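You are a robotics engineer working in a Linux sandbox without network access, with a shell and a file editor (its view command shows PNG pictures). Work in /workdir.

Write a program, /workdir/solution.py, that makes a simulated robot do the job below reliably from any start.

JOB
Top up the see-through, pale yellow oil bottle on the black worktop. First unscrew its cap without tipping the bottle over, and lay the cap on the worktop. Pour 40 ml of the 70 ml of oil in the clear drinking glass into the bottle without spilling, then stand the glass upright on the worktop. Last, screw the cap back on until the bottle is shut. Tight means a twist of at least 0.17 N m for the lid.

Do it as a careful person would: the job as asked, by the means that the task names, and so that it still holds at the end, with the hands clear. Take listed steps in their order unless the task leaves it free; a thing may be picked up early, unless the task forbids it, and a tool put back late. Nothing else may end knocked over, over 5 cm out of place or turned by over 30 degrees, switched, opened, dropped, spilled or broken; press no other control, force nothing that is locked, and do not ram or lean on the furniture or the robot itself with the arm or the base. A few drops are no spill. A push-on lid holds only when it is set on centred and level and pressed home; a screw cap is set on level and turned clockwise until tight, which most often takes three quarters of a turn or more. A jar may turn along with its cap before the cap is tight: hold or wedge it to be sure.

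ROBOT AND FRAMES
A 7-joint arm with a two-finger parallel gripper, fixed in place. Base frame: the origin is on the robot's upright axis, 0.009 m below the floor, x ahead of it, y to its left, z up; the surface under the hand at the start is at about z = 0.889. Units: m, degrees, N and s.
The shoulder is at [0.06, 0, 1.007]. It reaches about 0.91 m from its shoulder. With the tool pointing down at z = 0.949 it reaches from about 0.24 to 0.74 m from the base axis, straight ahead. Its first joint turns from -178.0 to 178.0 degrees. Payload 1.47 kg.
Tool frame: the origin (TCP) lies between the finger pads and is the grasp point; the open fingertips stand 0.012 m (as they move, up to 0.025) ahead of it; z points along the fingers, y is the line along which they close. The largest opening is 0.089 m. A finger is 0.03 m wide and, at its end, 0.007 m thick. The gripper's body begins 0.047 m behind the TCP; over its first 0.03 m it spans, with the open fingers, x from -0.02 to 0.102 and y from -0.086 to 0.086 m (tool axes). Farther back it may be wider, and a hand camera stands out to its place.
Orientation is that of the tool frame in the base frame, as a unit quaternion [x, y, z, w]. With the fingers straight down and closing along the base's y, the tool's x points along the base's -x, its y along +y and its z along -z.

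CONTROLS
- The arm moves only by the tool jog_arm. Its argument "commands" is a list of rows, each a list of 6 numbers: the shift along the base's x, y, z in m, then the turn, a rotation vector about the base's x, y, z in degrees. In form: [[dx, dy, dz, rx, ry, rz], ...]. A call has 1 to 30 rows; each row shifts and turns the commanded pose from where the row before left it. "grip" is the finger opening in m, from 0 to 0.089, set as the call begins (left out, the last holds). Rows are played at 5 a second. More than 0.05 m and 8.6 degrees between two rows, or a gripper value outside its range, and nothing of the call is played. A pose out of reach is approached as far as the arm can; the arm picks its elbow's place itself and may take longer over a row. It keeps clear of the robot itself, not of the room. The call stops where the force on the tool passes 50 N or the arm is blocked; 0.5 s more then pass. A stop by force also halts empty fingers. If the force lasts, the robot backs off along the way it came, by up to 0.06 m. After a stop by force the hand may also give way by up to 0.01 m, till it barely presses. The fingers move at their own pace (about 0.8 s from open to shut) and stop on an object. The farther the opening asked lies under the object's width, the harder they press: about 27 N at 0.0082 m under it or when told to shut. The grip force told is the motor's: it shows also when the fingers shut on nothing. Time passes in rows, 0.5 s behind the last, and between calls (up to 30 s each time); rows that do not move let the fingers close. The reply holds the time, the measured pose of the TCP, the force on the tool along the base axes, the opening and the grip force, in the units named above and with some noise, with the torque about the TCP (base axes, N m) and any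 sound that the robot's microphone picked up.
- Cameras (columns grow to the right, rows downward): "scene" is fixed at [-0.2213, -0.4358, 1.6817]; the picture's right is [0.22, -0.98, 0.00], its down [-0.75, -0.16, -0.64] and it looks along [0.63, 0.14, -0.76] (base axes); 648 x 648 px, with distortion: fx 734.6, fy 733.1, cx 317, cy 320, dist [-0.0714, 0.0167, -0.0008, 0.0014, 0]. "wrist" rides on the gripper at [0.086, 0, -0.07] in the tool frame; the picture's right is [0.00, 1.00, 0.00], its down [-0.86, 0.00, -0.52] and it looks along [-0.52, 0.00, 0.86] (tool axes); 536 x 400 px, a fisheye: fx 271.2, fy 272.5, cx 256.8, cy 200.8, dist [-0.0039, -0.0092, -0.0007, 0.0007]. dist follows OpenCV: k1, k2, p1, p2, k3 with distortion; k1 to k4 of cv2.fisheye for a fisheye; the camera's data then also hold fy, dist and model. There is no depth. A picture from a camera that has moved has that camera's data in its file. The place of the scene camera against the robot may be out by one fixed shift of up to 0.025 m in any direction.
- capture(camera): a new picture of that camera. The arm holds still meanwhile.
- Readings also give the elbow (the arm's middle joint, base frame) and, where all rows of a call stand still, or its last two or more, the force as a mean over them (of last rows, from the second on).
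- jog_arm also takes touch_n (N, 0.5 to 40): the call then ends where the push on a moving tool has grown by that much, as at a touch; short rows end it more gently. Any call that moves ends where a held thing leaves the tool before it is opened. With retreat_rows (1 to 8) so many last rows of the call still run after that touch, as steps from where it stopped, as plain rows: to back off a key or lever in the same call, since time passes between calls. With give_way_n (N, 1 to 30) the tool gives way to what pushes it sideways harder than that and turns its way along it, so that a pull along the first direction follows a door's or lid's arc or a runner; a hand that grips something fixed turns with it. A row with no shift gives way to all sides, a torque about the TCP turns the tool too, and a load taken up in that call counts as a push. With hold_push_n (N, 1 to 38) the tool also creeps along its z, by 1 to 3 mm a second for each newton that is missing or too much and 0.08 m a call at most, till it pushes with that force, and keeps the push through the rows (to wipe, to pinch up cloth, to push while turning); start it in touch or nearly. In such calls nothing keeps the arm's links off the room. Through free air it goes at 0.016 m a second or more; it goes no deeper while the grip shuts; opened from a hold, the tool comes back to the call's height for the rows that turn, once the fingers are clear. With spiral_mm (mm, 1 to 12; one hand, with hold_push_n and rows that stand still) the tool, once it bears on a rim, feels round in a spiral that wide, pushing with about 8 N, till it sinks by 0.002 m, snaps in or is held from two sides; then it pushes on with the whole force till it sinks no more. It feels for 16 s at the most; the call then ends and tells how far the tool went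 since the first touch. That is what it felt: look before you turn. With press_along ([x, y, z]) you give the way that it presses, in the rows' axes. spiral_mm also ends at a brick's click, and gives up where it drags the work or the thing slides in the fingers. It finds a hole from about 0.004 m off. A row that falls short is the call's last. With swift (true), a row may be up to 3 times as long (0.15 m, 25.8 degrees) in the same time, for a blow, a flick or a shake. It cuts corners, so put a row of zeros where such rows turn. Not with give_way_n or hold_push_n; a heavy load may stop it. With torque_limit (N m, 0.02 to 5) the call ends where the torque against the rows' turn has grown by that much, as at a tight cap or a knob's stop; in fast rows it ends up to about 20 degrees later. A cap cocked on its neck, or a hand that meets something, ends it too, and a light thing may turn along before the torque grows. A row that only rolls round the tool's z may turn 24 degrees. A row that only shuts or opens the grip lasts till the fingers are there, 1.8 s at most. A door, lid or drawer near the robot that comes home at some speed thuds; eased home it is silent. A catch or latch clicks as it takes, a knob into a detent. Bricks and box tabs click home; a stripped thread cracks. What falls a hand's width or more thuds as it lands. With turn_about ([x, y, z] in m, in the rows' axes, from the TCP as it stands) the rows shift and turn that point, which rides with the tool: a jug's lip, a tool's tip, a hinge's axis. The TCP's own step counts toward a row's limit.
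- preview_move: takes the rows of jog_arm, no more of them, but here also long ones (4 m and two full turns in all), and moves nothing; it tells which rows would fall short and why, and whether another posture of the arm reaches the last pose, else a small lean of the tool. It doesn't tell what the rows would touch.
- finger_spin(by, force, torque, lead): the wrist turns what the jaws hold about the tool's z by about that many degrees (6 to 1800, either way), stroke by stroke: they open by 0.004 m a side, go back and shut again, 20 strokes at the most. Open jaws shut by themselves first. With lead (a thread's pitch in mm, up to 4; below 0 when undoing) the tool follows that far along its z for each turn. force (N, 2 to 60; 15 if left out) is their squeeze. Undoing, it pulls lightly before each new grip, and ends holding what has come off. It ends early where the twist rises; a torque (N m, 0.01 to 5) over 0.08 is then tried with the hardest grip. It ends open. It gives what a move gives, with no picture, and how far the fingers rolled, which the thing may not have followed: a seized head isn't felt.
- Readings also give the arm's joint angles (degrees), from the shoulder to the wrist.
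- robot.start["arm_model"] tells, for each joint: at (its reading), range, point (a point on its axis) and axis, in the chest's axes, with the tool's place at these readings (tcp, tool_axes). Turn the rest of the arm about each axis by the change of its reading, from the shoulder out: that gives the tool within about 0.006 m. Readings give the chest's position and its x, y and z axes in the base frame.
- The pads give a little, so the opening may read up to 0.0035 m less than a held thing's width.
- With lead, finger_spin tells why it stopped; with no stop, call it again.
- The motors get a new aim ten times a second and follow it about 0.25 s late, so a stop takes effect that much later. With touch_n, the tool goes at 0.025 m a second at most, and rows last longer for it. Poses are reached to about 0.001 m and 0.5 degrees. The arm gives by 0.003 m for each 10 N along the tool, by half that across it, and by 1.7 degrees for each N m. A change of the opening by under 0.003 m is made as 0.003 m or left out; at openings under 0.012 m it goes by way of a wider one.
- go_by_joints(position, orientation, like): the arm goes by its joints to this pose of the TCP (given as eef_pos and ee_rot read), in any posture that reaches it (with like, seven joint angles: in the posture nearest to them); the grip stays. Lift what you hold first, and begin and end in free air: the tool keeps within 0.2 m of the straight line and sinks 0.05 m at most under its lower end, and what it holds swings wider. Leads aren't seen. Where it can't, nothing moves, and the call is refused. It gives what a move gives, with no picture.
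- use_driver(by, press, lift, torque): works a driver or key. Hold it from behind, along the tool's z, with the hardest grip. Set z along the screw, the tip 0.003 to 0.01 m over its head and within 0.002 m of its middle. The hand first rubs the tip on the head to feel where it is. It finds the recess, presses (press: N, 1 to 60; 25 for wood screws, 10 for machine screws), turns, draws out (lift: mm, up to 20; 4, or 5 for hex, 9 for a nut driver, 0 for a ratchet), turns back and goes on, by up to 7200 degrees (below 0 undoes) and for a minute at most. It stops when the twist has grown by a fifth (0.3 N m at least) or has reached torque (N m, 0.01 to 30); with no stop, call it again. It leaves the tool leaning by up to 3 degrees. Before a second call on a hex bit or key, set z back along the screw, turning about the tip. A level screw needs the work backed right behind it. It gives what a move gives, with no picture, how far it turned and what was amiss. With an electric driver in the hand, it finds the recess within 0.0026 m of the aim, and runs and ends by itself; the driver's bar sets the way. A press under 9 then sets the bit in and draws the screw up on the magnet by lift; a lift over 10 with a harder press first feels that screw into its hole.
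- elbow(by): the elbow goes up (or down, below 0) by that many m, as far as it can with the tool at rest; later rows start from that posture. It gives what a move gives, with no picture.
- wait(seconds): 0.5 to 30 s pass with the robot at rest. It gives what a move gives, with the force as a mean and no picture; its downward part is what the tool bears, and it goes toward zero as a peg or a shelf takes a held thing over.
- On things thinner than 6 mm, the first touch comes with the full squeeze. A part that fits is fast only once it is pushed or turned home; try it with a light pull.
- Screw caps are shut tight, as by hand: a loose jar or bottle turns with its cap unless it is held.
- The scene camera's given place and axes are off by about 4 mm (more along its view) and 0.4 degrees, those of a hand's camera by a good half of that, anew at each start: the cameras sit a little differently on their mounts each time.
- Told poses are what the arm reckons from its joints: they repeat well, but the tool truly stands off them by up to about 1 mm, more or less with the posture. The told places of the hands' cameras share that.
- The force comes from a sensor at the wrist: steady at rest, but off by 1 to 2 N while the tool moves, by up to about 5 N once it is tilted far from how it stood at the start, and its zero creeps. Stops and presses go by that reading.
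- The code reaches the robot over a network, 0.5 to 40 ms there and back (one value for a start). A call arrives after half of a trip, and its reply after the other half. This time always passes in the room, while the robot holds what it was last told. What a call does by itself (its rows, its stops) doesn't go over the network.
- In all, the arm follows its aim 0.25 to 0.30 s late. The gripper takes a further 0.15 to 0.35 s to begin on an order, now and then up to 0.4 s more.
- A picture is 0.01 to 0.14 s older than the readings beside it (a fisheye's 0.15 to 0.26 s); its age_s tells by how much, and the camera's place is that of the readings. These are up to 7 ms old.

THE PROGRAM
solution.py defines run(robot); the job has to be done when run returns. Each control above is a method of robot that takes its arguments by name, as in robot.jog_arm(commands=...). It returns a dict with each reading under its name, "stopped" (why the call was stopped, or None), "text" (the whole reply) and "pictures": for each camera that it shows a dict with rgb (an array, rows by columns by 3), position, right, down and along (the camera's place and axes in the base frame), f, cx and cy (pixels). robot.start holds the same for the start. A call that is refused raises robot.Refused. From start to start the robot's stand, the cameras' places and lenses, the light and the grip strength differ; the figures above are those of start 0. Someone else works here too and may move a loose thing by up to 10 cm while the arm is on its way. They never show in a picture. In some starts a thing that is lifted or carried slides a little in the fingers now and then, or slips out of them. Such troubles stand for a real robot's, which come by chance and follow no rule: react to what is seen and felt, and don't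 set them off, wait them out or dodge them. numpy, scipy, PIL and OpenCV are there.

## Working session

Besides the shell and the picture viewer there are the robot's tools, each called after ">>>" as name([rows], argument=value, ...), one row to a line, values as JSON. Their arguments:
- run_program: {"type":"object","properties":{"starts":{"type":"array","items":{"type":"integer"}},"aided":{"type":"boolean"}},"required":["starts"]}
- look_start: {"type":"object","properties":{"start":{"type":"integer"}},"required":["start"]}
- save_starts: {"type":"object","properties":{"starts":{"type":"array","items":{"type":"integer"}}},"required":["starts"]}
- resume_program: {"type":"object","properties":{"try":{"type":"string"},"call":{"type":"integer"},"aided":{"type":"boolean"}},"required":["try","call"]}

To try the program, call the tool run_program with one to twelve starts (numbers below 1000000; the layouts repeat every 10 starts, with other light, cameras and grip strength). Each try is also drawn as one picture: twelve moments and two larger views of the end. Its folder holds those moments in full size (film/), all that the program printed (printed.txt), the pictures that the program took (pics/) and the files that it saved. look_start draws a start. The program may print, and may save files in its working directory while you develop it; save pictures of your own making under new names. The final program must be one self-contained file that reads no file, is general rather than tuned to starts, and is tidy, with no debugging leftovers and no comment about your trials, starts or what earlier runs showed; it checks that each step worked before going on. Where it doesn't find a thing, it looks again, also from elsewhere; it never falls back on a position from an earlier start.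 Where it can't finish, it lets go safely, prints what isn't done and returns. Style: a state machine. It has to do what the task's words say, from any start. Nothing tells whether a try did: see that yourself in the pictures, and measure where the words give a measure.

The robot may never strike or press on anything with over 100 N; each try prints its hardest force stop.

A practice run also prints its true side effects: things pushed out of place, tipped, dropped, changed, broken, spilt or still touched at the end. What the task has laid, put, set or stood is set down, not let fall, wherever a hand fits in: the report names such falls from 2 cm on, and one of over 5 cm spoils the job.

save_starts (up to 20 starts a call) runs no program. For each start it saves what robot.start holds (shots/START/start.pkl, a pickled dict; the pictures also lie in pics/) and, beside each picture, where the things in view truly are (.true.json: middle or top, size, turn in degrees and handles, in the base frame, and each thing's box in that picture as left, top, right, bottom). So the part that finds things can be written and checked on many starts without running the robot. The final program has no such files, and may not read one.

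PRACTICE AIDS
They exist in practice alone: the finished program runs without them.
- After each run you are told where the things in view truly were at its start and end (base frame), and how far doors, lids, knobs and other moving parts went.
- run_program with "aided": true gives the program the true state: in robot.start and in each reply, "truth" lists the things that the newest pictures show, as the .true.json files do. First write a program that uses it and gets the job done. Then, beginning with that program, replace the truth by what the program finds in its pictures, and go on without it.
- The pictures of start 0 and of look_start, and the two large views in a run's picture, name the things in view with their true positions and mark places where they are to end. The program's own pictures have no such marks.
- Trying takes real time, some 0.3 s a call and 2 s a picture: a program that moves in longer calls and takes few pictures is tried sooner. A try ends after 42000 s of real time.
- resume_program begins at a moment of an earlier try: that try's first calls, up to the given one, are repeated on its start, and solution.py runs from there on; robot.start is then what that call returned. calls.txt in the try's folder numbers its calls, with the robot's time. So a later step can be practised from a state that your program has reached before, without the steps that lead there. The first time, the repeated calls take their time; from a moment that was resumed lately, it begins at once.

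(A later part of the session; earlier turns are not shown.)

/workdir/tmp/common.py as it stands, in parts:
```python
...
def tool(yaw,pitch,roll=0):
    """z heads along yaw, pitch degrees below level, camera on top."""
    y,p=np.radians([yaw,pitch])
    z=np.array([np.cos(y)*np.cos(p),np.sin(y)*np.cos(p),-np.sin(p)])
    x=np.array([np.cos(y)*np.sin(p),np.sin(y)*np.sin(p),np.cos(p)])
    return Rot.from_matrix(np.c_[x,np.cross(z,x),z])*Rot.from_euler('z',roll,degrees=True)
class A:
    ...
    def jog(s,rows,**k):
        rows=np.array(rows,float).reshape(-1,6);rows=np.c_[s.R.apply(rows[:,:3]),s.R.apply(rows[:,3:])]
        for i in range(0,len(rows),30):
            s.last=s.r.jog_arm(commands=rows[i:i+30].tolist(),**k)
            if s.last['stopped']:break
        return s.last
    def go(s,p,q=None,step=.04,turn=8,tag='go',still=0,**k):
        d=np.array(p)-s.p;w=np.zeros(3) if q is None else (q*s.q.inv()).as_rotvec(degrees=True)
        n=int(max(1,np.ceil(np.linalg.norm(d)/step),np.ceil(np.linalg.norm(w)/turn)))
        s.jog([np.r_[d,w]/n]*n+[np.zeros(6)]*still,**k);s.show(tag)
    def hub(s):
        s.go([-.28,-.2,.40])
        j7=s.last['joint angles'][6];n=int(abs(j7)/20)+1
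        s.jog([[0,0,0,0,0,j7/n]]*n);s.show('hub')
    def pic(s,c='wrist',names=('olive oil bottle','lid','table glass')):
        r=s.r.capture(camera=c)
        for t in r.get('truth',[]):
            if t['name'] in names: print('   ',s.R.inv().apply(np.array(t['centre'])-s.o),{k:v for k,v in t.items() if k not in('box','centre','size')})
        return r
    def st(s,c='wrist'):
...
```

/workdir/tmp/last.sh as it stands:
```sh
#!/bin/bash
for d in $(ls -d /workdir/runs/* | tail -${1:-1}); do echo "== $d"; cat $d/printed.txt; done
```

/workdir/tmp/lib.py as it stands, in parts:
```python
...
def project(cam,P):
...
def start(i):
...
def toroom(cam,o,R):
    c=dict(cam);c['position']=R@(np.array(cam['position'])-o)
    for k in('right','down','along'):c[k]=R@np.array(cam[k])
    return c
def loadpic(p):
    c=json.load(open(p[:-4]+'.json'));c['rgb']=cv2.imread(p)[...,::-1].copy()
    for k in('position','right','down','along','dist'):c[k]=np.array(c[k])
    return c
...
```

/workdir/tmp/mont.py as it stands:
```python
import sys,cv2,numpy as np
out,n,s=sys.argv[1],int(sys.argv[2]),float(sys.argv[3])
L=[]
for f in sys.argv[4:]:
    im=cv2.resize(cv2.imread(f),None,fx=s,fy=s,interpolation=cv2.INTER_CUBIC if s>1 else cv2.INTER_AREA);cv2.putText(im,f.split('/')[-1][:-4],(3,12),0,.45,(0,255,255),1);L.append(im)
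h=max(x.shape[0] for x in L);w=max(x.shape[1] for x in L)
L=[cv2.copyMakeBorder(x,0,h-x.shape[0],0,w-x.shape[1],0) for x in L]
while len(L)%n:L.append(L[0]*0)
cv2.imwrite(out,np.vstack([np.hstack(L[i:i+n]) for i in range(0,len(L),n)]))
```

```bash
cd /workdir; sed -i '1i import builtins\n_log=open("log.txt","w")\ndef print(*a,**k): builtins.print(*a,file=_log,flush=True,**k)' tmp/common.py
cat > tmp/e3.py <<'E'
def run(robot):
    a=A(robot);sh=a.show;a.show=lambda *x:None
    a.hub()
    cam=a.R.inv().apply(robot.start['pictures']['scene']['position']-a.o)
    p=np.array([-.17,-.25,.27]);d=cam-p;d/=np.linalg.norm(d)
    z=np.array([1,0,-.3]);z-=d*(z@d);z/=np.linalg.norm(z)
    a.go(p,Rot.from_matrix(np.c_[np.cross(d,z),d,z]),grip=.033);a.pic('scene',names=());sh('side')
    a.go(p,Rot.from_matrix(np.c_[d,np.cross(z,d),z]),grip=.052);a.pic('scene',names=());sh('top')
    P=20
    a.go([-.12,-.12,.28],tool(45,P))
    a.go([-.06,-.03,.24],tool(25,P),grip=.05)
    z=.222
    a.go([0,0,z],tool(25,P),step=.015);a.go([0,0,z],tool(25,P));a.pic('scene',names=())
    for k in range(14):
        a.jog([0]*6,grip=0)
        f=38 if k==0 else 8
        a.jog([[0]*6]*(8 if k==0 else 3)+[[0,0,0,0,0,5]]*12,hold_push_n=f,press_along=[0,0,-1]);a.st();print(a.last['joint angles'])
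        a.jog([[0]*6]*6,hold_push_n=1,press_along=[0,0,-1])
        p=a.p
        a.jog([[0,0,.002,0,0,0]]*2+[[0]*6]*3);T=a.st()
        if T['lid']['centre'][2]-T['olive oil bottle']['centre'][2]>.108 and T['olive oil bottle']['foot_top_z'][0]<a.o[2]+.0015:
            a.jog([[0,0,.004,0,0,0]]*2+[[0]*6]*3);T=a.st()
            if T['olive oil bottle']['foot_top_z'][0]<a.o[2]+.0015: break
        a.go(p,step=.002)
        a.jog([0]*6,grip=0.05);T=a.st()
        c=a.R.inv().apply(np.array(T['lid']['centre'])-a.o)+[0,0,.008]
        a.go(c,tool(25,P));print('back',a.last['joint angles'])
    a.jog([[0,0,.01,0,0,0]]*3);a.pic('scene');a.pic()
    a.go([-.05,-.05,.27],tool(45,P));a.pic();a.pic('scene')
E
cat tmp/common.py tmp/e3.py > solution.py; sed -i 's/printed.txt/log.txt/' tmp/last.sh
```

```text
(no output)
```

>>> run_program(starts=[1], aided=true)

```text
start 1: the program ran to its end; ended at 209 s after 157 calls; force stops 0; side effects: none; picture: runs/007_start1/film.png
truly, at the start (base frame, m): olive oil bottle middle [0.627, 0.128, 0.979], turned -3.0 degrees; table glass middle [0.455, -0.088, 0.915], turned -3.0 degrees; end worktop top [0.518, -0.09, 0.87], turned -93.0 degrees; souvenir magnet middle [0.275, 0.348, 1.267], turned -93.0 degrees; lid middle [0.627, 0.128, 1.084], turned -3.0 degrees; calendar magnet middle [0.275, 0.355, 1.173], turned -93.0 degrees; wooden lid middle [0.448, 0.157, 0.959], turned -3.0 degrees
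truly, at the end (base frame, m): olive oil bottle middle [0.621, 0.126, 0.979], turned 115.0 degrees; table glass middle [0.455, -0.088, 0.915], turned -3.0 degrees; end worktop top [0.518, -0.09, 0.87], turned -93.0 degrees; lid middle [0.621, 0.126, 1.084], turned 116.0 degrees; wooden lid middle [0.448, 0.157, 0.959], turned -3.0 degrees; salt crock middle [0.448, 0.157, 0.908], turned -3.0 degrees; calendar magnet middle [0.275, 0.355, 1.173], turned -93.0 degrees; souvenir magnet middle [0.275, 0.348, 1.267], turned -93.0 degrees
truly, parts that move: kitchen top drawer slides from 0 (shut) to 405 (open) mm: 0 at the start, 0 to 0 on the way, 0 at the end
```

```bash
cd /workdir; tmp/last.sh; ls $(ls -d runs/*|tail -1)/pics/*.png | xargs -n1 basename | tr '\n' ' '
```

```text
== /workdir/runs/007_start1
side t 7.5 p [-0.1699 -0.2486  0.2702] F [ 0.67 -1.27  0.4 ] M [0.027 0.052 0.15 ] op 0.0329 0.1 J [9.7, -58.4, -27.5, 159.9, -138.7, 22.3, 78.1] None []
top t 10.5 p [-0.1692 -0.2503  0.2699] F [ 0.69 -1.67  0.3 ] M [0.028 0.042 0.2  ] op 0.0516 0.1 J [33.9, -77.4, -45.0, 165.0, -131.2, 43.6, 139.8] None []
F [-1.5 -0.1 39.1] M [-0.02  0.27 -0.23] [ -2.7   0.2 220.8] 0.0329 28.0    oli [ -3.   1. 109.] y56.0 t0 lid [ -3.   1. 214.] y56.0 t0
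[149.4, -63.9, -115.3, 44.1, -164.2, -74.7, 97.4]
F [-0.1  1.  -1. ] M [-0.08 -0.01 -0.02] [  0.    0.  223.9] 0.0329 27.7    oli [ -1.  -2. 112.] y56.0 t1 lid [  0.   0. 217.] y57.0 t1
F [0.1 0.9 0.4] M [-0.11 -0.01  0.  ] [ -0.7   0.1 221.3] 0.0497 0.0    oli [ -3.  -4. 109.] y56.0 t0 lid [ -3.  -4. 214.] y57.0 t0
back [92.8, -35.1, -80.6, 122.2, -133.6, 7.1, 99.0]
F [0.2 1.1 8.4] M [-0.24  0.09 -0.09] [ -3.5  -4.1 221.5] 0.0331 28.0    oli [ -3.  -3. 109.] y116.0 t0 lid [ -3.  -3. 214.] y117.0 t0
[152.8, -61.0, -127.6, 41.3, -154.2, -78.4, 94.7]
F [-0.1  0.8 -0.4] M [-0.16 -0.01 -0.02] [ -2.7  -4.2 225.2] 0.0331 27.9    oli [ -3.  -3. 113.] y116.0 t0 lid [ -3.  -3. 217.] y117.0 t0
F [-0.5  1.1  0.7] M [-0.15 -0.03 -0.07] [ -2.6  -3.9 222.2] 0.0499 0.1    oli [ -2.  -3. 109.] y116.0 t0 lid [ -2.  -3. 214.] y117.0 t0
back [93.6, -37.0, -80.9, 122.7, -131.1, 8.2, 94.8]
F [0.6 0.9 8.9] M [-0.08  0.11 -0.06] [ -2.7  -3.  221.2] 0.0329 27.9    oli [ -3.  -2. 109.] y176.0 t0 lid [ -3.  -2. 214.] y176.0 t0
[153.8, -60.3, -130.9, 41.0, -151.6, -78.9, 94.1]
F [-0.3  0.8 -0.8] M [-0.11 -0.03 -0.05] [ -2.6  -3.5 225.1] 0.0329 27.9    oli [ -3.  -3. 113.] y176.0 t0 lid [ -3.  -3. 217.] y176.0 t0
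F [-0.4  1.1  0.8] M [-0.17 -0.02 -0.07] [ -2.3  -3.4 221.5] 0.0499 0.1    oli [ -3.  -3. 109.] y176.0 t0 lid [ -3.  -3. 214.] y176.0 t0
back [93.8, -40.5, -80.1, 124.0, -127.2, 10.9, 88.6]
F [ 0.7 -0.2  9. ] M [-0.33  0.14 -0.03] [ -4.  -3. 222.] 0.0329 28.4    oli [ -4.  -2. 109.] y-124.0 t0 lid [ -4.  -2. 214.] y-124.0 t0
[154.4, -59.5, -134.1, 41.5, -148.3, -79.5, 92.9]
F [-0.1  0.9 -0.6] M [-0.14 -0.01 -0.03] [ -3.4  -3.2 226.2] 0.0329 27.5    oli [ -3.  -2. 113.] y-124.0 t0 lid [ -3.  -2. 218.] y-124.0 t0
F [-0.2  0.9  0.8] M [-0.16 -0.03 -0.04] [ -3.3  -2.8 222.6] 0.0497 0.0    oli [ -3.  -2. 109.] y-124.0 t0 lid [ -3.  -2. 214.] y-124.0 t0
back [94.8, -45.2, -79.5, 125.4, -124.9, 14.8, 82.9]
F [ 0.6 -0.4  8.9] M [-0.28  0.13  0.  ] [ -4.1  -2.5 221.3] 0.0331 28.0    oli [ -4.  -2. 109.] y-64.0 t0 lid [ -4.  -1. 214.] y-64.0 t0
[155.3, -58.9, -137.4, 41.5, -145.4, -80.2, 91.5]
F [-0.   0.8 -1.1] M [-0.07 -0.01 -0.02] [ -3.4  -2.1 225.7] 0.0329 27.9    oli [ -4.  -1. 113.] y-64.0 t0 lid [ -3.  -1. 218.] y-64.0 t0
F [-0.2  0.5  0.5] M [-0.11 -0.03 -0.03] [ -2.8  -2.3 221.8] 0.0499 0.1    oli [ -3.  -2. 109.] y-64.0 t0 lid [ -3.  -2. 214.] y-64.0 t0
back [95.9, -51.2, -78.4, 126.8, -122.8, 19.8, 76.6]
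F [ 0.7 -0.8 10.6] M [-0.26 -0.05 -0.09] [ -3.7  -3.4 220.6] 0.0331 27.9    oli [ -4.  -2. 109.] y-5.0 t0 lid [ -4.  -2. 214.] y-4.0 t0
[155.0, -57.3, -140.3, 44.3, -142.2, -79.4, 89.6]
F [-0.3  0.7 -0.8] M [-0.1  -0.03 -0.06] [ -3.2  -2.8 224.7] 0.0331 27.9    oli [ -4.  -2. 113.] y-4.0 t0 lid [ -3.  -2. 218.] y-4.0 t0
F [-0.1  0.6  0.6] M [-0.12 -0.02 -0.03] [ -2.8  -1.1 220.9] 0.0499 0.0    oli [ -3.  -0. 109.] y-4.0 t0 lid [ -3.  -0. 214.] y-4.0 t0
back [97.3, -56.6, -77.2, 127.8, -122.1, 24.6, 72.8]
F [-2.1 -0.2  8.8] M [-0.23  0.17  0.  ] [ -3.9  -2.1 221.9] 0.0329 27.8    oli [ -4.  -2. 109.] y56.0 t0 lid [ -4.  -2. 214.] y57.0 t0
[115.1, -93.5, -69.7, 102.8, -39.0, 59.1, -49.5]
F [ 0.1  0.9 -0.7] M [-0.12  0.    0.  ] [ -3.5  -0.7 225.9] 0.0329 28.1    oli [ -4.  -0. 113.] y56.0 t0 lid [ -4.  -0. 218.] y57.0 t0
F [-0.2  1.   0.8] M [-0.15 -0.01 -0.03] [ -3.4  -1.5 222.5] 0.0497 0.0    oli [ -4.  -1. 109.] y56.0 t0 lid [ -4.  -1. 214.] y57.0 t0
back [94.4, 7.6, -99.6, 133.7, -53.5, -36.2, 45.3]
F [-0.   2.   8.4] M [-0.18  0.2  -0.05] [ -5.   -1.  222.3] 0.0331 27.9    oli [ -5.  -0. 109.] y116.0 t0 lid [ -5.  -0. 214.] y117.0 t0
[115.2, -93.3, -69.7, 102.7, -38.7, 59.4, -49.8]
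F [ 0.   1.  -0.8] M [-0.11  0.    0.  ] [ -4.   -0.7 226.3] 0.0331 28.1    oli [ -4.  -0. 113.] y116.0 t0 lid [ -4.  -0. 218.] y117.0 t0
F [-0.1  1.   0.4] M [-0.1  -0.01 -0.02] [ -4.1  -1.8 223.5] 0.0499 0.1    oli [ -4.  -1. 109.] y116.0 t0 lid [ -4.  -1. 214.] y117.0 t0
back [93.5, 8.1, -99.1, 133.1, -54.4, -36.1, 46.6]
F [-1.4  0.5  8.2] M [-0.23  0.01 -0.03] [ -5.9  -1.1 223. ] 0.0329 28.0    oli [ -6.  -1. 109.] y176.0 t0 lid [ -6.  -1. 214.] y176.0 t0
[114.8, -92.9, -69.9, 103.2, -38.6, 59.0, -49.6]
F [ 0.   1.1 -0.9] M [-0.12 -0.01 -0.01] [ -4.4  -0.3 227.4] 0.0329 28.0    oli [ -5.  -0. 114.] y176.0 t0 lid [ -5.  -0. 218.] y176.0 t0
F [0.  1.2 0.6] M [-0.14  0.   -0.01] [ -4.3  -1.3 223.1] 0.0499 0.0    oli [ -5.  -1. 109.] y176.0 t0 lid [ -5.  -1. 214.] y177.0 t0
back [93.9, 7.8, -99.6, 133.8, -53.8, -36.9, 45.4]
F [-2.3  0.7  7.6] M [-0.22  0.19 -0.06] [ -6.2  -1.7 222. ] 0.0329 27.3    oli [ -7.  -1. 109.] y-124.0 t0 lid [ -7.  -1. 214.] y-124.0 t0
[114.5, -93.1, -70.0, 103.4, -38.3, 58.8, -49.7]
F [-0.1  1.2 -0.9] M [-0.11 -0.02 -0.03] [ -5.3  -1.3 226.4] 0.0329 27.1    oli [ -5.  -1. 113.] y-124.0 t0 lid [ -6.  -1. 218.] y-124.0 t0
F [-0.1  1.   0.3] M [-0.1  -0.01 -0.01] [ -5.3  -1.3 222.3] 0.0497 0.2    oli [ -5.  -1. 109.] y-124.0 t0 lid [ -5.  -1. 214.] y-124.0 t0
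back [70.0, -7.2, -66.8, 138.6, -34.8, -26.9, 18.5]
F [-0.1  0.9  8.4] M [-0.15  0.04 -0.11] [ -5.5  -0.9 221.9] 0.0331 28.4    oli [ -6.   1. 109.] y-65.0 t0 lid [ -6.   1. 214.] y-64.0 t0
[114.9, -93.3, -69.8, 103.2, -38.9, 59.0, -49.9]
F [-0.2  0.8 -1. ] M [-0.08 -0.02 -0.04] [ -5.4  -1.5 226.3] 0.0331 27.5    oli [ -6.  -0. 113.] y-64.0 t0 lid [ -5.  -0. 218.] y-64.0 t0
F [-0.3  1.2  0.3] M [-0.1  -0.02 -0.04] [ -5.3  -1.4 223.3] 0.0499 0.1    oli [ -5.  -0. 109.] y-64.0 t0 lid [ -5.  -0. 214.] y-64.0 t0
back [92.5, 9.6, -98.9, 133.3, -54.9, -37.7, 48.1]
F [-0.8  3.8  7. ] M [ 0.09  0.07 -0.1 ] [ -6.8   0.4 222.2] 0.0331 27.9    oli [ -7.   2. 109.] y-4.0 t0 lid [ -7.   2. 214.] y-4.0 t0
[-2.4, 52.4, -20.3, 50.1, -95.0, -96.0, 76.9]
F [-0.1  1.1 -0.8] M [-0.12 -0.01 -0.02] [ -5.4  -0.4 226.2] 0.0331 27.8    oli [ -5.  -0. 113.] y-5.0 t0 lid [ -5.   1. 218.] y-4.0 t0
F [-0.2  1.   0.5] M [-0.13 -0.01 -0.03] [ -6.1  -0.6 222.9] 0.0499 0.0    oli [ -6.  -0. 109.] y-4.0 t0 lid [ -6.  -0. 214.] y-4.0 t0
back [7.7, -1.9, -8.7, 136.5, -45.4, -30.9, 32.4]
F [0.5 1.5 7.3] M [-0.19  0.15  0.01] [ -6.4  -0.5 222.3] 0.0329 27.9    oli [ -6.  -0. 109.] y55.0 t0 lid [ -6.  -0. 214.] y56.0 t0
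[-6.6, 51.2, -10.6, 50.6, -102.2, -92.4, 77.0]
F [ 0.   1.1 -1.1] M [-0.09 -0.    0.01] [ -5.7  -1.1 226.4] 0.0329 28.4    oli [ -6.  -1. 113.] y56.0 t0 lid [ -6.  -0. 218.] y56.0 t0
F [-0.1  1.   0.5] M [-0.13 -0.01 -0.02] [ -5.6  -0.8 223. ] 0.0497 0.1    oli [ -6.  -1. 109.] y56.0 t0 lid [ -6.  -1. 214.] y56.0 t0
back [6.9, -1.8, -8.0, 136.4, -45.3, -31.0, 32.4]
F [0.6 2.4 8.1] M [ 0.    0.12 -0.05] [ -6.4  -0.8 222. ] 0.0331 28.2    oli [ -6.  -0. 109.] y116.0 t0 lid [ -6.  -0. 214.] y116.0 t0
[-6.8, 51.1, -10.0, 50.7, -102.6, -92.2, 76.9]
F [-0.3  1.  -0.7] M [-0.13 -0.02 -0.04] [ -5.7  -2.  225.1] 0.0331 27.8    oli [ -6.  -2. 112.] y116.0 t0 lid [ -6.  -1. 217.] y116.0 t0
F [0.1 1.3 0.5] M [-0.14  0.    0.01] [ -5.7  -1.4 222.7] 0.0499 0.0    oli [ -6.  -2. 109.] y115.0 t0 lid [ -6.  -2. 214.] y116.0 t0
back [6.0, -1.9, -7.3, 136.4, -46.3, -30.9, 33.1]
    [-0.0059 -0.0023  0.109 ] {'name': 'olive oil bottle', 'yaw': 115.0, 'tilt': 0, 'foot_top_z': [0.87, 1.088]}
    [-0.1605 -0.2247  0.045 ] {'name': 'table glass', 'yaw': -3.0, 'tilt': 0, 'foot_top_z': [0.87, 0.96]}
    [-0.0059 -0.0023  0.214 ] {'name': 'lid', 'yaw': 116.0, 'tilt': 0, 'foot_top_z': [1.076, 1.092]}
    [-0.0059 -0.0023  0.109 ] {'name': 'olive oil bottle', 'yaw': 115.0, 'tilt': 0, 'foot_top_z': [0.87, 1.088]}
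    [-0.1605 -0.2247  0.045 ] {'name': 'table glass', 'yaw': -3.0, 'tilt': 0, 'foot_top_z': [0.87, 0.96]}
    [-0.0059 -0.0023  0.214 ] {'name': 'lid', 'yaw': 116.0, 'tilt': 0, 'foot_top_z': [1.076, 1.092]}
    [-0.0059 -0.0023  0.109 ] {'name': 'olive oil bottle', 'yaw': 115.0, 'tilt': 0, 'foot_top_z': [0.87, 1.088]}
    [-0.1605 -0.2247  0.045 ] {'name': 'table glass', 'yaw': -3.0, 'tilt': 0, 'foot_top_z': [0.87, 0.96]}
    [-0.0059 -0.0023  0.214 ] {'name': 'lid', 'yaw': 116.0, 'tilt': 0, 'foot_top_z': [1.076, 1.092]}
    [-0.0059 -0.0023  0.109 ] {'name': 'olive oil bottle', 'yaw': 115.0, 'tilt': 0, 'foot_top_z': [0.87, 1.088]}
    [-0.1605 -0.2247  0.045 ] {'name': 'table glass', 'yaw': -3.0, 'tilt': 0, 'foot_top_z': [0.87, 0.96]}
    [-0.0059 -0.0023  0.214 ] {'name': 'lid', 'yaw': 116.0, 'tilt': 0, 'foot_top_z': [1.076, 1.092]}
000_scene.png 000_wrist.png 005_scene.png 007_scene.png 013_scene.png 017_wrist.png 020_wrist.png 024_wrist.png 029_wrist.png 032_wrist.png 036_wrist.png 041_wrist.png 044_wrist.png 048_wrist.png 053_wrist.png 056_wrist.png 060_wrist.png 065_wrist.png 068_wrist.png 072_wrist.png 077_wrist.png 080_wrist.png 084_wrist.png 089_wrist.png 092_wrist.png 096_wrist.png 101_wrist.png 104_wrist.png 107_wrist.png 112_wrist.png 116_wrist.png 119_wrist.png 124_wrist.png 127_wrist.png 131_wrist.png 136_wrist.png 139_wrist.png 142_wrist.png 147_wrist.png 150_wrist.png 154_wrist.png 158_wrist.png 162_wrist.png 165_wrist.png 170_wrist.png 173_wrist.png 176_wrist.png 179_scene.png 180_wrist.png 182_wrist.png 183_scene.png 
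```

```bash
cd /workdir/tmp; cat > m3.py <<'E'
from lib import *
from scipy.spatial.transform import Rotation as Rot
from scipy.optimize import least_squares
d,T,o,R=start(1)
D='/workdir/runs/007_start1/pics/'
S={i:toroom(loadpic(D+f'{i:03d}_scene.png'),o,R) for i in(0,5,7,13)}
cam0=S[0]['position'].copy()
pts=[([0,0,.222],(1096.5-648,218)),([-.1605,-.2247,.09],(1008.5-648,424)),([-.18,.018,.103],(961-648,291)),([-.333,.092,0],(864-648,324)),([-.335,-.355,0],(880-648,588)),([-.059,.086,.44],(1053-648,30))]
def res(x):
    c=dict(S[0]);c['position']=cam0+x[:3]
    return np.concatenate([project(c,P)-p for P,p in pts])
r=least_squares(res,np.zeros(3),loss='soft_l1');print(r.x,r.fun.round(1))
for c in S.values():c['position']=cam0+r.x
p=np.array([-.17,-.25,.27]);dd=cam0-p;dd/=np.linalg.norm(dd);z=np.array([1,0,-.3]);z-=dd*(z@dd);z/=np.linalg.norm(z)
L=[]
for i,ax in((5,np.cross(dd,z)),(7,np.cross(z,dd))):
    a,b=np.meshgrid(np.arange(-.3,.05,.0005),np.arange(.15,-.15,-.0005))
    q=project(S[i],p+a[...,None]*z+b[...,None]*ax).astype(np.float32);im=cv2.remap(S[i]['rgb'],q[...,0],q[...,1],cv2.INTER_CUBIC)
    im=(255*(im/255)**.6).astype(np.uint8)
    im[::4,::40]=(255,0,0);im[20::40,::4]=(255,0,0);im[300]=(0,255,0);im[:,600]=(0,255,0);L.append(im)
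L.append(cv2.resize(S[13]['rgb'][120:320,330:500],None,fx=3,fy=3,interpolation=cv2.INTER_CUBIC))
cv2.imwrite('a.png',np.hstack(L)[...,::-1])
E
python3 m3.py
```

```text
[ 0.01220846 -0.00185182  0.01655459] [ 3.4 -0.4 -0.6  1.6  2.   0.8 -3.8 -1.2 -9.2 -3.7  1.   0.7]
```

View /workdir/tmp/a.png

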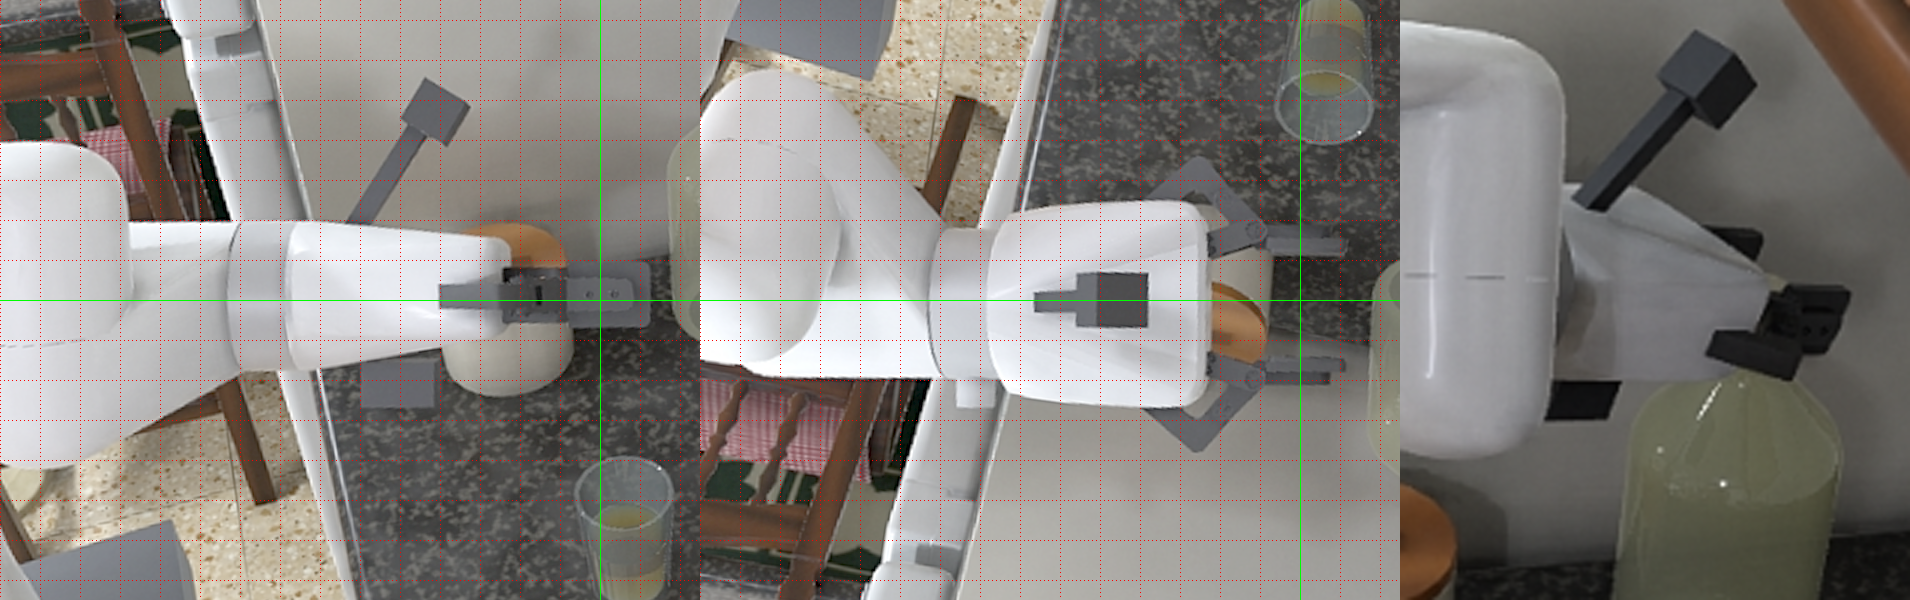

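```bash
cd /workdir
cat > tmp/e4.py <<'E'
def run(robot):
    a=A(robot);sh=a.show;a.show=lambda *x:None
    a.hub();P=20
    a.go([-.12,-.12,.28],tool(45,P))
    a.go([-.06,-.03,.24],tool(35,P),grip=.05)
    z=.222
    a.go([0,0,z],tool(35,P),step=.015);a.go([0,0,z],tool(35,P))
    a.jog([0]*6,grip=0);a.st()
    print('plain rows')
    for i in range(4):
        a.jog([[0,0,-.001,0,0,0]]);a.st()
    a.last=robot.wait(seconds=2);a.st()
    a.jog([[0]*6]*5);a.st()
    H=dict(hold_push_n=38,press_along=[0,0,-1])
    a.jog([[0]*6]*10,**H);a.st()
    for w,n in((5,3),(3,4),(2,5),(1,10),(.5,10),(.5,10)):
        print('rate',w);a.jog([[0,0,0,0,0,w]]*n,**H);a.st()
    for w,n in((-5,5),(-3,4),(-2,5),(-1,10),(-.5,10)):
        print('rate',w);a.jog([[0,0,0,0,0,w]]*n,**H);a.st()
    print('wait');a.last=robot.wait(seconds=1);a.st()
    a.jog([[0]*6]*5);a.st()
    a.jog([[0]*6]*5);a.st()
    a.jog([0]*6,grip=0.05);a.st()
E
cat tmp/common.py tmp/e4.py > solution.py
```

```text
(no output)
```

>>> run_program(starts=[1,3], aided=true)

```text
start 1: the program ran to its end; ended at 51 s after 52 calls; force stops 0; side effects: none; picture: runs/008_start1/film.png
truly, at the start (base frame, m): olive oil bottle middle [0.627, 0.128, 0.979], turned -3.0 degrees; table glass middle [0.455, -0.088, 0.915], turned -3.0 degrees; end worktop top [0.518, -0.09, 0.87], turned -93.0 degrees; souvenir magnet middle [0.275, 0.348, 1.267], turned -93.0 degrees; lid middle [0.627, 0.128, 1.084], turned -3.0 degrees; calendar magnet middle [0.275, 0.355, 1.173], turned -93.0 degrees; wooden lid middle [0.448, 0.157, 0.959], turned -3.0 degrees
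truly, at the end (base frame, m): olive oil bottle middle [0.629, 0.131, 0.979], turned 2.0 degrees; table glass middle [0.455, -0.088, 0.915], turned -3.0 degrees; end worktop top [0.518, -0.09, 0.87], turned -93.0 degrees; lid middle [0.629, 0.131, 1.084], turned 1.0 degrees; wooden lid middle [0.448, 0.157, 0.959], turned -3.0 degrees; salt crock middle [0.448, 0.157, 0.908], turned -3.0 degrees
truly, parts that move: kitchen top drawer slides from 0 (shut) to 405 (open) mm: 0 at the start, 0 to 0 on the way, 0 at the end

start 3: the program ran to its end; ended at 51 s after 52 calls; force stops 0; side effects: oil cruet is still touched; picture: runs/008_start3/film.png
truly, at the start (base frame, m): olive oil bottle middle [0.641, -0.301, 0.999], turned -42.0 degrees; table glass middle [0.372, -0.363, 0.935], turned -42.0 degrees; end worktop top [0.42, -0.403, 0.89], turned -132.0 degrees; souvenir magnet middle [0.504, 0.09, 1.286], turned -132.0 degrees; calendar magnet middle [0.509, 0.096, 1.192], turned -132.0 degrees; round magnet middle [0.567, 0.164, 1.253], turned -132.0 degrees; palm magnet middle [0.575, 0.171, 1.337], turned -132.0 degrees; round magnet middle [0.573, 0.171, 1.193], turned -132.0 degrees; wooden lid middle [0.519, -0.166, 0.979], turned -42.0 degrees
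truly, at the end (base frame, m): olive oil bottle middle [0.644, -0.301, 0.999], turned -27.0 degrees; table glass middle [0.372, -0.363, 0.935], turned -42.0 degrees; end worktop top [0.42, -0.403, 0.89], turned -132.0 degrees; lid middle [0.644, -0.301, 1.103], turned -27.0 degrees; wooden lid middle [0.519, -0.166, 0.979], turned -42.0 degrees; salt crock middle [0.519, -0.166, 0.927], turned -42.0 degrees; kitchen top drawer middle [0.486, -0.342, 0.779], slid to 0.0 (shut 0.0, open 0.405)
truly, parts that move: kitchen top drawer slides from 0 (shut) to 405 (open) mm: 0 at the start, 0 to 0 on the way, 0 at the end
```

```bash
cd /workdir; tmp/last.sh 2
```

```text
== /workdir/runs/008_start1
F [ 0.5 -0.8  1. ] M [-0.04  0.15  0.11] [  0.1   0.8 221.8] 0.0331 27.9    oli [ -1.  -0. 109.] y-3.0 t0 lid [ -1.   1. 214.] y-3.0 t0
plain rows
F [ 0.8 -1.1  3.2] M [-0.04  0.18  0.14] [  0.1   0.7 221.8] 0.0331 28.2    oli [ -1.  -0. 109.] y-3.0 t0 lid [ -1.  -0. 214.] y-3.0 t0
F [ 0.3 -1.   5.1] M [-0.05  0.18  0.11] [  0.1   0.7 221.8] 0.0331 28.1    oli [ -1.  -0. 109.] y-3.0 t0 lid [ -1.  -0. 214.] y-3.0 t0
F [ 0.1 -1.1  6.6] M [-0.06  0.23  0.12] [  0.1   0.7 221.8] 0.0331 27.5    oli [ -1.  -0. 109.] y-3.0 t0 lid [ -1.  -0. 214.] y-3.0 t0
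F [ 0.1 -1.3  8.6] M [-0.15  0.31  0.13] [  0.1   0.6 221.8] 0.0331 27.1    oli [ -1.  -0. 109.] y-3.0 t0 lid [ -1.  -0. 214.] y-3.0 t0
F [-0.2 -1.2  8.4] M [-0.13  0.28  0.11] [  0.1   0.6 221.8] 0.0331 27.8    oli [ -1.  -0. 109.] y-3.0 t0 lid [ -1.  -0. 214.] y-3.0 t0
F [-0.1 -1.3  8.4] M [-0.11  0.26  0.12] [  0.1   0.7 221.8] 0.0331 28.1    oli [ -1.  -0. 109.] y-3.0 t0 lid [ -1.  -0. 214.] y-3.0 t0
F [-5.8 -3.8 38.6] M [-0.14  0.38  0.14] [  1.2   1.  221.7] 0.0331 28.0    oli [ -0.   1. 109.] y-3.0 t0 lid [  1.   1. 214.] y-3.0 t0
rate 5
F [ 4.6  1.  37.3] M [ 0.05  0.14 -0.16] [  4.7   0.4 221.6] 0.0329 28.2    oli [  4.   0. 109.] y11.0 t0 lid [  4.   0. 214.] y12.0 t0
rate 3
F [ 2.2  2.9 38. ] M [ 0.13  0.1  -0.27] [  3.8   1.4 221.6] 0.0331 27.6    oli [  4.   1. 109.] y14.0 t0 lid [  4.   1. 214.] y24.0 t0
rate 2
F [ 3.2  3.9 36.6] M [ 0.08  0.09 -0.18] [  3.3   1.8 221.6] 0.0331 28.2    oli [  3.   1. 109.] y15.0 t0 lid [  3.   1. 214.] y34.0 t0
rate 1
F [ 4.4  5.1 38.3] M [ 0.02  0.16 -0.07] [  2.3   2.1 221.4] 0.0331 27.6    oli [  2.   2. 109.] y17.0 t0 lid [  2.   2. 214.] y44.0 t0
rate 0.5
F [ 4.4  5.2 39.2] M [ 0.06  0.13 -0.07] [  1.2   2.1 221.7] 0.0331 28.1    oli [  2.   2. 109.] y17.0 t0 lid [  2.   1. 214.] y49.0 t0
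rate 0.5
F [ 4.8  4.6 38.2] M [ 0.08  0.04 -0.11] [  0.7   1.9 221.8] 0.0331 27.7    oli [  1.   2. 109.] y18.0 t0 lid [  1.   1. 214.] y54.0 t0
rate -5
F [-0.1  3.3 39.2] M [-0.28  0.2   0.23] [  2.4   2.3 221.3] 0.0331 28.0    oli [  2.   2. 109.] y17.0 t0 lid [  2.   2. 214.] y30.0 t0
rate -3
F [-1.7  1.6 39.2] M [-0.25  0.25  0.34] [  2.7   2.2 221.1] 0.0331 28.0    oli [  2.   2. 109.] y17.0 t0 lid [  2.   2. 214.] y18.0 t0
rate -2
F [ 2.1 -1.3 36.5] M [-0.13  0.15  0.54] [  3.6   1.  220.3] 0.0331 27.5    oli [  3.   0. 109.] y11.0 t0 lid [  3.   0. 214.] y11.0 t0
rate -1
F [-0.  -3.  36.1] M [-0.03  0.06  0.49] [  2.5   0.9 218.4] 0.0324 27.9    oli [  2.   1. 109.] y6.0 t0 lid [  2.   1. 214.] y6.0 t0
rate -0.5
F [-0.8 -2.9 37. ] M [-0.04  0.08  0.55] [  2.    2.7 218.4] 0.0329 27.8    oli [  2.   2. 109.] y2.0 t0 lid [  2.   2. 214.] y2.0 t0
wait
F [-0.9 -2.4 36.7] M [-0.05  0.07  0.43] [  2.    2.8 218.4] 0.0329 28.4    oli [  2.   3. 109.] y2.0 t0 lid [  2.   3. 214.] y2.0 t0
F [-1.8 -2.2 36.7] M [-0.05  0.08  0.37] [  2.    2.8 218.4] 0.0329 28.0    oli [  2.   3. 109.] y2.0 t0 lid [  2.   3. 214.] y2.0 t0
F [-1.8 -2.3 36.6] M [-0.05  0.07  0.3 ] [  2.    2.8 218.4] 0.0329 27.9    oli [  2.   3. 109.] y2.0 t0 lid [  2.   3. 214.] y1.0 t0
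F [ 0.7 -1.   0.9] M [-0.02  0.13  0.17] [  2.1   3.  218.4] 0.0497 0.1    oli [  2.   3. 109.] y2.0 t0 lid [  2.   3. 214.] y1.0 t0
== /workdir/runs/008_start3
F [1.6 1.4 1.7] M [-0.24  0.2  -0.05] [ -0.5  -0.3 221.7] 0.0332 27.9    oli [  0.   0. 109.] y-42.0 t0 lid [  0.   0. 213.] y-42.0 t0
plain rows
F [1.5 1.5 3.4] M [-0.25  0.2  -0.03] [ -0.5  -0.3 221.7] 0.0332 27.6    oli [  0.   0. 109.] y-42.0 t0 lid [  0.   0. 213.] y-42.0 t0
F [1.2 1.8 4.5] M [-0.22  0.21 -0.06] [ -0.5  -0.2 221.7] 0.0332 27.3    oli [  0.   0. 109.] y-42.0 t0 lid [  0.   0. 213.] y-42.0 t0
F [1.2 1.7 6. ] M [-0.28  0.26 -0.06] [ -0.5   0.1 221.7] 0.0332 28.1    oli [  0.   0. 109.] y-42.0 t0 lid [  0.   0. 213.] y-42.0 t0
F [1.3 1.7 7.3] M [-0.31  0.31 -0.04] [ -0.4   0.3 221.6] 0.0332 27.4    oli [  0.   0. 109.] y-42.0 t0 lid [  0.   0. 213.] y-42.0 t0
F [1.1 1.6 7.2] M [-0.28  0.28 -0.04] [ -0.4   0.3 221.6] 0.0332 28.3    oli [  0.   0. 109.] y-42.0 t0 lid [  0.   0. 213.] y-42.0 t0
F [1.2 1.6 7.1] M [-0.28  0.26 -0.05] [ -0.4   0.3 221.6] 0.0332 27.9    oli [  0.   0. 109.] y-42.0 t0 lid [  0.   0. 213.] y-42.0 t0
F [-5.3  0.8 37.7] M [-0.16  0.33 -0.07] [ -0.4   0.2 221.4] 0.0332 27.9    oli [  0.   0. 109.] y-42.0 t0 lid [  0.   0. 213.] y-41.0 t0
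rate 5
F [ 1.8  1.9 36.1] M [-0.05  0.25 -0.29] [  2.   -2.1 220.9] 0.0332 28.5    oli [  3.  -2. 109.] y-28.0 t0 lid [  3.  -2. 213.] y-28.0 t0
rate 3
F [ 2.7  2.8 38. ] M [-0.03  0.26 -0.24] [  1.6  -1.1 220.5] 0.0332 27.7    oli [  2.  -1. 109.] y-26.0 t0 lid [  2.  -1. 213.] y-17.0 t0
rate 2
F [ 6.3  2.6 38.9] M [-0.08  0.15 -0.07] [  1.6  -1.1 220.3] 0.0335 27.6    oli [  2.  -1. 109.] y-26.0 t0 lid [  2.  -1. 213.] y-7.0 t0
rate 1
F [ 7.5  3.6 38.6] M [-0.14  0.14  0.11] [  0.6   1.  220.2] 0.0335 27.9    oli [  1.   2. 109.] y-22.0 t0 lid [  1.   2. 214.] y4.0 t0
rate 0.5
F [ 6.7  4.  37.5] M [-0.07  0.23  0.16] [ -0.6   1.4 220.3] 0.0335 27.8    oli [  0.   3. 109.] y-20.0 t0 lid [ -1.   2. 214.] y9.0 t0
rate 0.5
F [ 6.1  3.6 38. ] M [-0.22  0.22  0.13] [ -1.    1.5 220.1] 0.0335 28.0    oli [  0.   3. 109.] y-20.0 t0 lid [ -1.   3. 214.] y14.0 t1
rate -5
F [ 2.8  4.  36. ] M [-0.27  0.24  0.32] [ -0.1   1.7 219.5] 0.0332 28.3    oli [  0.   3. 109.] y-20.0 t0 lid [  0.   3. 213.] y-10.0 t0
rate -3
F [ 1.   3.8 37. ] M [-0.14  0.28  0.35] [  0.5   1.5 219. ] 0.0332 27.9    oli [  1.   2. 109.] y-22.0 t0 lid [  1.   2. 213.] y-21.0 t0
rate -2
F [-0.6  2.9 35.4] M [-0.11  0.33  0.38] [  0.5   1.5 215.5] 0.0329 27.7    oli [  1.   2. 109.] y-23.0 t0 lid [  1.   2. 213.] y-23.0 t0
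rate -1
F [ 0.7  1.9 36.6] M [-0.1   0.18  0.44] [  1.3   1.6 213.1] 0.0329 28.3    oli [  2.   2. 109.] y-26.0 t0 lid [  2.   2. 213.] y-27.0 t0
rate -0.5
F [ 1.   2.6 37.3] M [-0.13  0.17  0.31] [  1.3   1.7 211. ] 0.0329 27.6    oli [  2.   2. 109.] y-27.0 t0 lid [  2.   2. 213.] y-27.0 t0
wait
F [ 0.8  2.7 37.3] M [-0.13  0.17  0.25] [  1.3   1.7 210.9] 0.0329 27.6    oli [  2.   2. 109.] y-27.0 t0 lid [  2.   2. 213.] y-27.0 t0
F [ 0.6  2.9 37.3] M [-0.12  0.16  0.2 ] [  1.3   1.7 210.9] 0.0329 27.9    oli [  2.   2. 109.] y-27.0 t0 lid [  2.   2. 213.] y-27.0 t0
F [ 0.6  2.9 37.3] M [-0.13  0.16  0.15] [  1.3   1.7 210.9] 0.0329 28.0    oli [  2.   2. 109.] y-27.0 t0 lid [  2.   2. 213.] y-27.0 t0
F [ 3.2  2.5 10.7] M [-0.11  0.08 -0.04] [  0.4   0.9 188.6] 0.0508 1.7    oli [  2.   2. 109.] y-27.0 t0 lid [  2.   2. 213.] y-27.0 t0
```

```bash
cd /workdir
cat > tmp/e3.py <<'E'
def run(robot):
    a=A(robot);sh=a.show;a.show=lambda *x:None
    a.hub()
    P=25
    a.go([-.12,-.12,.28],tool(45,P))
    a.go([-.06,-.03,.24],tool(30,P),grip=.05)
    z=.222
    a.go([0,0,z],tool(30,P),step=.015);a.go([0,0,z],tool(30,P))
    for k in range(14):
        a.jog([0]*6,grip=0)
        if k==0:
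            a.jog([[0]*6]*10+[[0,0,0,0,0,1]]*10,hold_push_n=36,press_along=[0,0,-1])
            a.jog([[0,0,0,0,0,2.5]]*20,hold_push_n=36,press_along=[0,0,-1])
        else: a.jog([[0]*6]*3+[[0,0,0,0,0,5]]*12,hold_push_n=8,press_along=[0,0,-1])
        a.st()
        a.jog([[0]*6]*8,hold_push_n=1,press_along=[0,0,-1])
        a.jog([[0,0,.002,0,0,0]]*3+[[0]*6]*3);T=a.st();print(a.last['mean force'],a.last['joint angles'])
        if T['olive oil bottle']['foot_top_z'][0]<a.o[2]+.0005 and T['lid']['centre'][2]-T['olive oil bottle']['centre'][2]>.108: break
        a.jog([[0,0,-.002,0,0,0]]*3)
        a.jog([0]*6,grip=0.05);T=a.st()
        c=a.R.inv().apply(np.array(T['lid']['centre'])-a.o)+[0,0,.008]
        a.go(c,tool(30,P));print('back',a.last['joint angles'])
    a.jog([[0,0,.01,0,0,0]]*3);a.pic('scene',());a.pic(names=())
    a.go([-.05,-.05,.27],tool(45,P));a.pic();a.pic('scene',())
E
cat tmp/common.py tmp/e3.py > solution.py
```

```text
(no output)
```

>>> run_program(starts=[1], aided=true)

```text
start 1: the program ran to its end; ended at 97 s after 69 calls; force stops 0; side effects: oil cruet is still touched; oil cruet/cap is still touched; picture: runs/009_start1/film.png
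truly, at the start (base frame, m): olive oil bottle middle [0.627, 0.128, 0.979], turned -3.0 degrees; table glass middle [0.455, -0.088, 0.915], turned -3.0 degrees; end worktop top [0.518, -0.09, 0.87], turned -93.0 degrees; souvenir magnet middle [0.275, 0.348, 1.267], turned -93.0 degrees; lid middle [0.627, 0.128, 1.084], turned -3.0 degrees; calendar magnet middle [0.275, 0.355, 1.173], turned -93.0 degrees; wooden lid middle [0.448, 0.157, 0.959], turned -3.0 degrees
truly, at the end (base frame, m): olive oil bottle middle [0.624, 0.128, 0.979], turned 49.0 degrees; table glass middle [0.455, -0.088, 0.915], turned -3.0 degrees; end worktop top [0.518, -0.09, 0.87], turned -93.0 degrees; lid middle [0.621, 0.126, 1.098], turned -4.0 degrees; wooden lid middle [0.448, 0.157, 0.959], turned -3.0 degrees; salt crock middle [0.448, 0.157, 0.908], turned -3.0 degrees; souvenir magnet middle [0.275, 0.348, 1.267], turned -93.0 degrees
truly, parts that move: kitchen top drawer slides from 0 (shut) to 405 (open) mm: 0 at the start, 0 to 0 on the way, 0 at the end
```

```bash
cd /workdir; tmp/last.sh; D=$(ls -d runs/*|tail -1); python3 tmp/mont.py tmp/a.png 3 1 $(ls $D/pics/*.png | tail -3)
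```

```text
== /workdir/runs/009_start1
F [ 5.2  1.3 38.2] M [-0.14  0.12 -0.11] [  2.4  -1.8 222.5] 0.0331 27.6    oli [  3.  -2. 109.] y5.0 t0 lid [  3.  -2. 214.] y57.0 t0
F [-0.2  0.9 -0.9] M [-0.1  -0.03 -0.02] [ -0.1  -0.2 228.4] 0.0331 27.9    oli [ -3.  -2. 115.] y2.0 t2 lid [  0.   0. 220.] y57.0 t2
[-0.16, 0.9, -0.82] [14.7, 21.0, -30.5, 90.3, 72.7, 95.0, -112.3]
F [-0.2  0.9  0.4] M [-0.12 -0.03 -0.03] [ -0.2  -0.3 222.5] 0.0499 0.0    oli [ -6.  -3. 109.] y2.0 t0 lid [ -6.  -3. 214.] y57.0 t0
back [32.5, -8.8, -16.0, 125.7, 100.6, 8.6, -107.5]
F [-0.9  2.5  8.6] M [-0.1   0.17 -0.07] [ -5.9  -0.9 222.5] 0.0329 27.8    oli [ -6.  -0. 109.] y8.0 t0 lid [ -6.  -1. 215.] y117.0 t0
F [-0.3  1.  -0.7] M [-0.13 -0.03 -0.03] [ -5.4  -2.9 227.7] 0.0329 27.9    oli [ -6.  -3. 115.] y8.0 t0 lid [ -6.  -3. 220.] y117.0 t0
[-0.16, 0.99, -0.77] [13.7, 19.6, -29.2, 91.9, 71.9, 94.4, -113.3]
F [-0.4  1.2  0.8] M [-0.19 -0.03 -0.04] [ -5.6  -2.7 222.5] 0.0499 0.0    oli [ -5.  -2. 109.] y8.0 t0 lid [ -5.  -2. 215.] y117.0 t0
back [30.8, -8.7, -14.4, 125.6, 98.4, 8.7, -104.8]
F [-1.2  2.2  8.4] M [-0.24  0.18 -0.07] [ -5.2  -1.  224. ] 0.0331 27.6    oli [ -5.  -0. 109.] y15.0 t0 lid [ -5.  -0. 216.] y177.0 t0
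F [-0.3  0.9 -0.9] M [-0.11 -0.04 -0.05] [ -4.8  -2.  230.6] 0.0331 27.8    oli [ -4.  -1. 116.] y15.0 t0 lid [ -5.  -1. 222.] y177.0 t0
[-0.26, 0.95, -0.87] [12.5, 19.4, -27.5, 91.6, 71.3, 93.9, -112.7]
F [-0.1  1.2  0.6] M [-0.16 -0.02  0.  ] [ -5.6  -1.8 224.1] 0.0499 0.1    oli [ -4.  -0. 109.] y15.0 t0 lid [ -4.  -0. 215.] y177.0 t0
back [29.3, -8.2, -12.9, 125.2, 99.8, 9.1, -105.9]
F [-0.5  3.  10.1] M [-0.09  0.17 -0.12] [ -3.4   1.1 224.2] 0.0329 27.6    oli [ -3.   1. 109.] y28.0 t0 lid [ -3.   1. 216.] y-123.0 t0
F [-0.1  0.9 -0.8] M [-0.13 -0.03 -0.02] [ -3.8   0.  230. ] 0.0329 27.4    oli [ -3.  -0. 115.] y28.0 t0 lid [ -4.  -0. 222.] y-123.0 t0
[-0.19, 0.98, -0.65] [11.4, 19.4, -25.8, 91.1, 70.7, 93.4, -112.3]
F [-0.2  0.7  0.6] M [-0.14 -0.03 -0.02] [ -3.7  -0.7 224.6] 0.0499 0.2    oli [ -3.  -1. 109.] y28.0 t0 lid [ -3.  -1. 216.] y-123.0 t0
back [27.9, -8.0, -11.4, 124.9, 101.5, 8.7, -107.1]
F [-1.1  2.5  9.7] M [-0.08  0.21 -0.06] [ -2.7   0.4 223.3] 0.0329 27.9    oli [ -3.  -0. 109.] y42.0 t0 lid [ -3.  -0. 216.] y-63.0 t0
F [-0.2  0.9 -1.2] M [-0.07 -0.01 -0.03] [ -2.4  -0.8 228.8] 0.0329 27.5    oli [ -3.  -1. 114.] y42.0 t0 lid [ -3.  -1. 222.] y-63.0 t0
[-0.21, 0.97, -1.03] [10.0, 19.5, -24.2, 91.2, 70.6, 93.0, -112.3]
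F [-0.4  1.   0.5] M [-0.13 -0.04 -0.04] [ -2.4  -0.6 223.4] 0.0499 0.2    oli [ -2.  -2. 109.] y42.0 t0 lid [ -2.  -2. 216.] y-63.0 t0
back [26.2, -8.0, -10.0, 125.0, 99.3, 9.1, -105.1]
F [-0.3  2.1  7.9] M [-0.18 -0.02 -0.06] [ -2.6  -1.5 223.7] 0.0331 28.5    oli [ -2.  -0. 109.] y49.0 t0 lid [ -3.  -0. 217.] y-3.0 t0
F [-0.4  1.1  0.4] M [-0.11 -0.03 -0.06] [ -3.   -2.7 230.6] 0.0331 28.2    oli [ -2.  -0. 109.] y49.0 t0 lid [ -3.  -1. 223.] y-3.0 t0
[-0.17, 1.16, 0.37] [8.7, 19.2, -22.9, 91.1, 70.3, 93.0, -112.1]
    [-0.003  -0.0002  0.109 ] {'name': 'olive oil bottle', 'yaw': 49.0, 'tilt': 0, 'foot_top_z': [0.87, 1.089]}
    [-0.1605 -0.2247  0.045 ] {'name': 'table glass', 'yaw': -3.0, 'tilt': 0, 'foot_top_z': [0.87, 0.96]}
    [-0.0059 -0.0023  0.228 ] {'name': 'lid', 'yaw': -4.0, 'tilt': 3, 'foot_top_z': [1.089, 1.107]}
```

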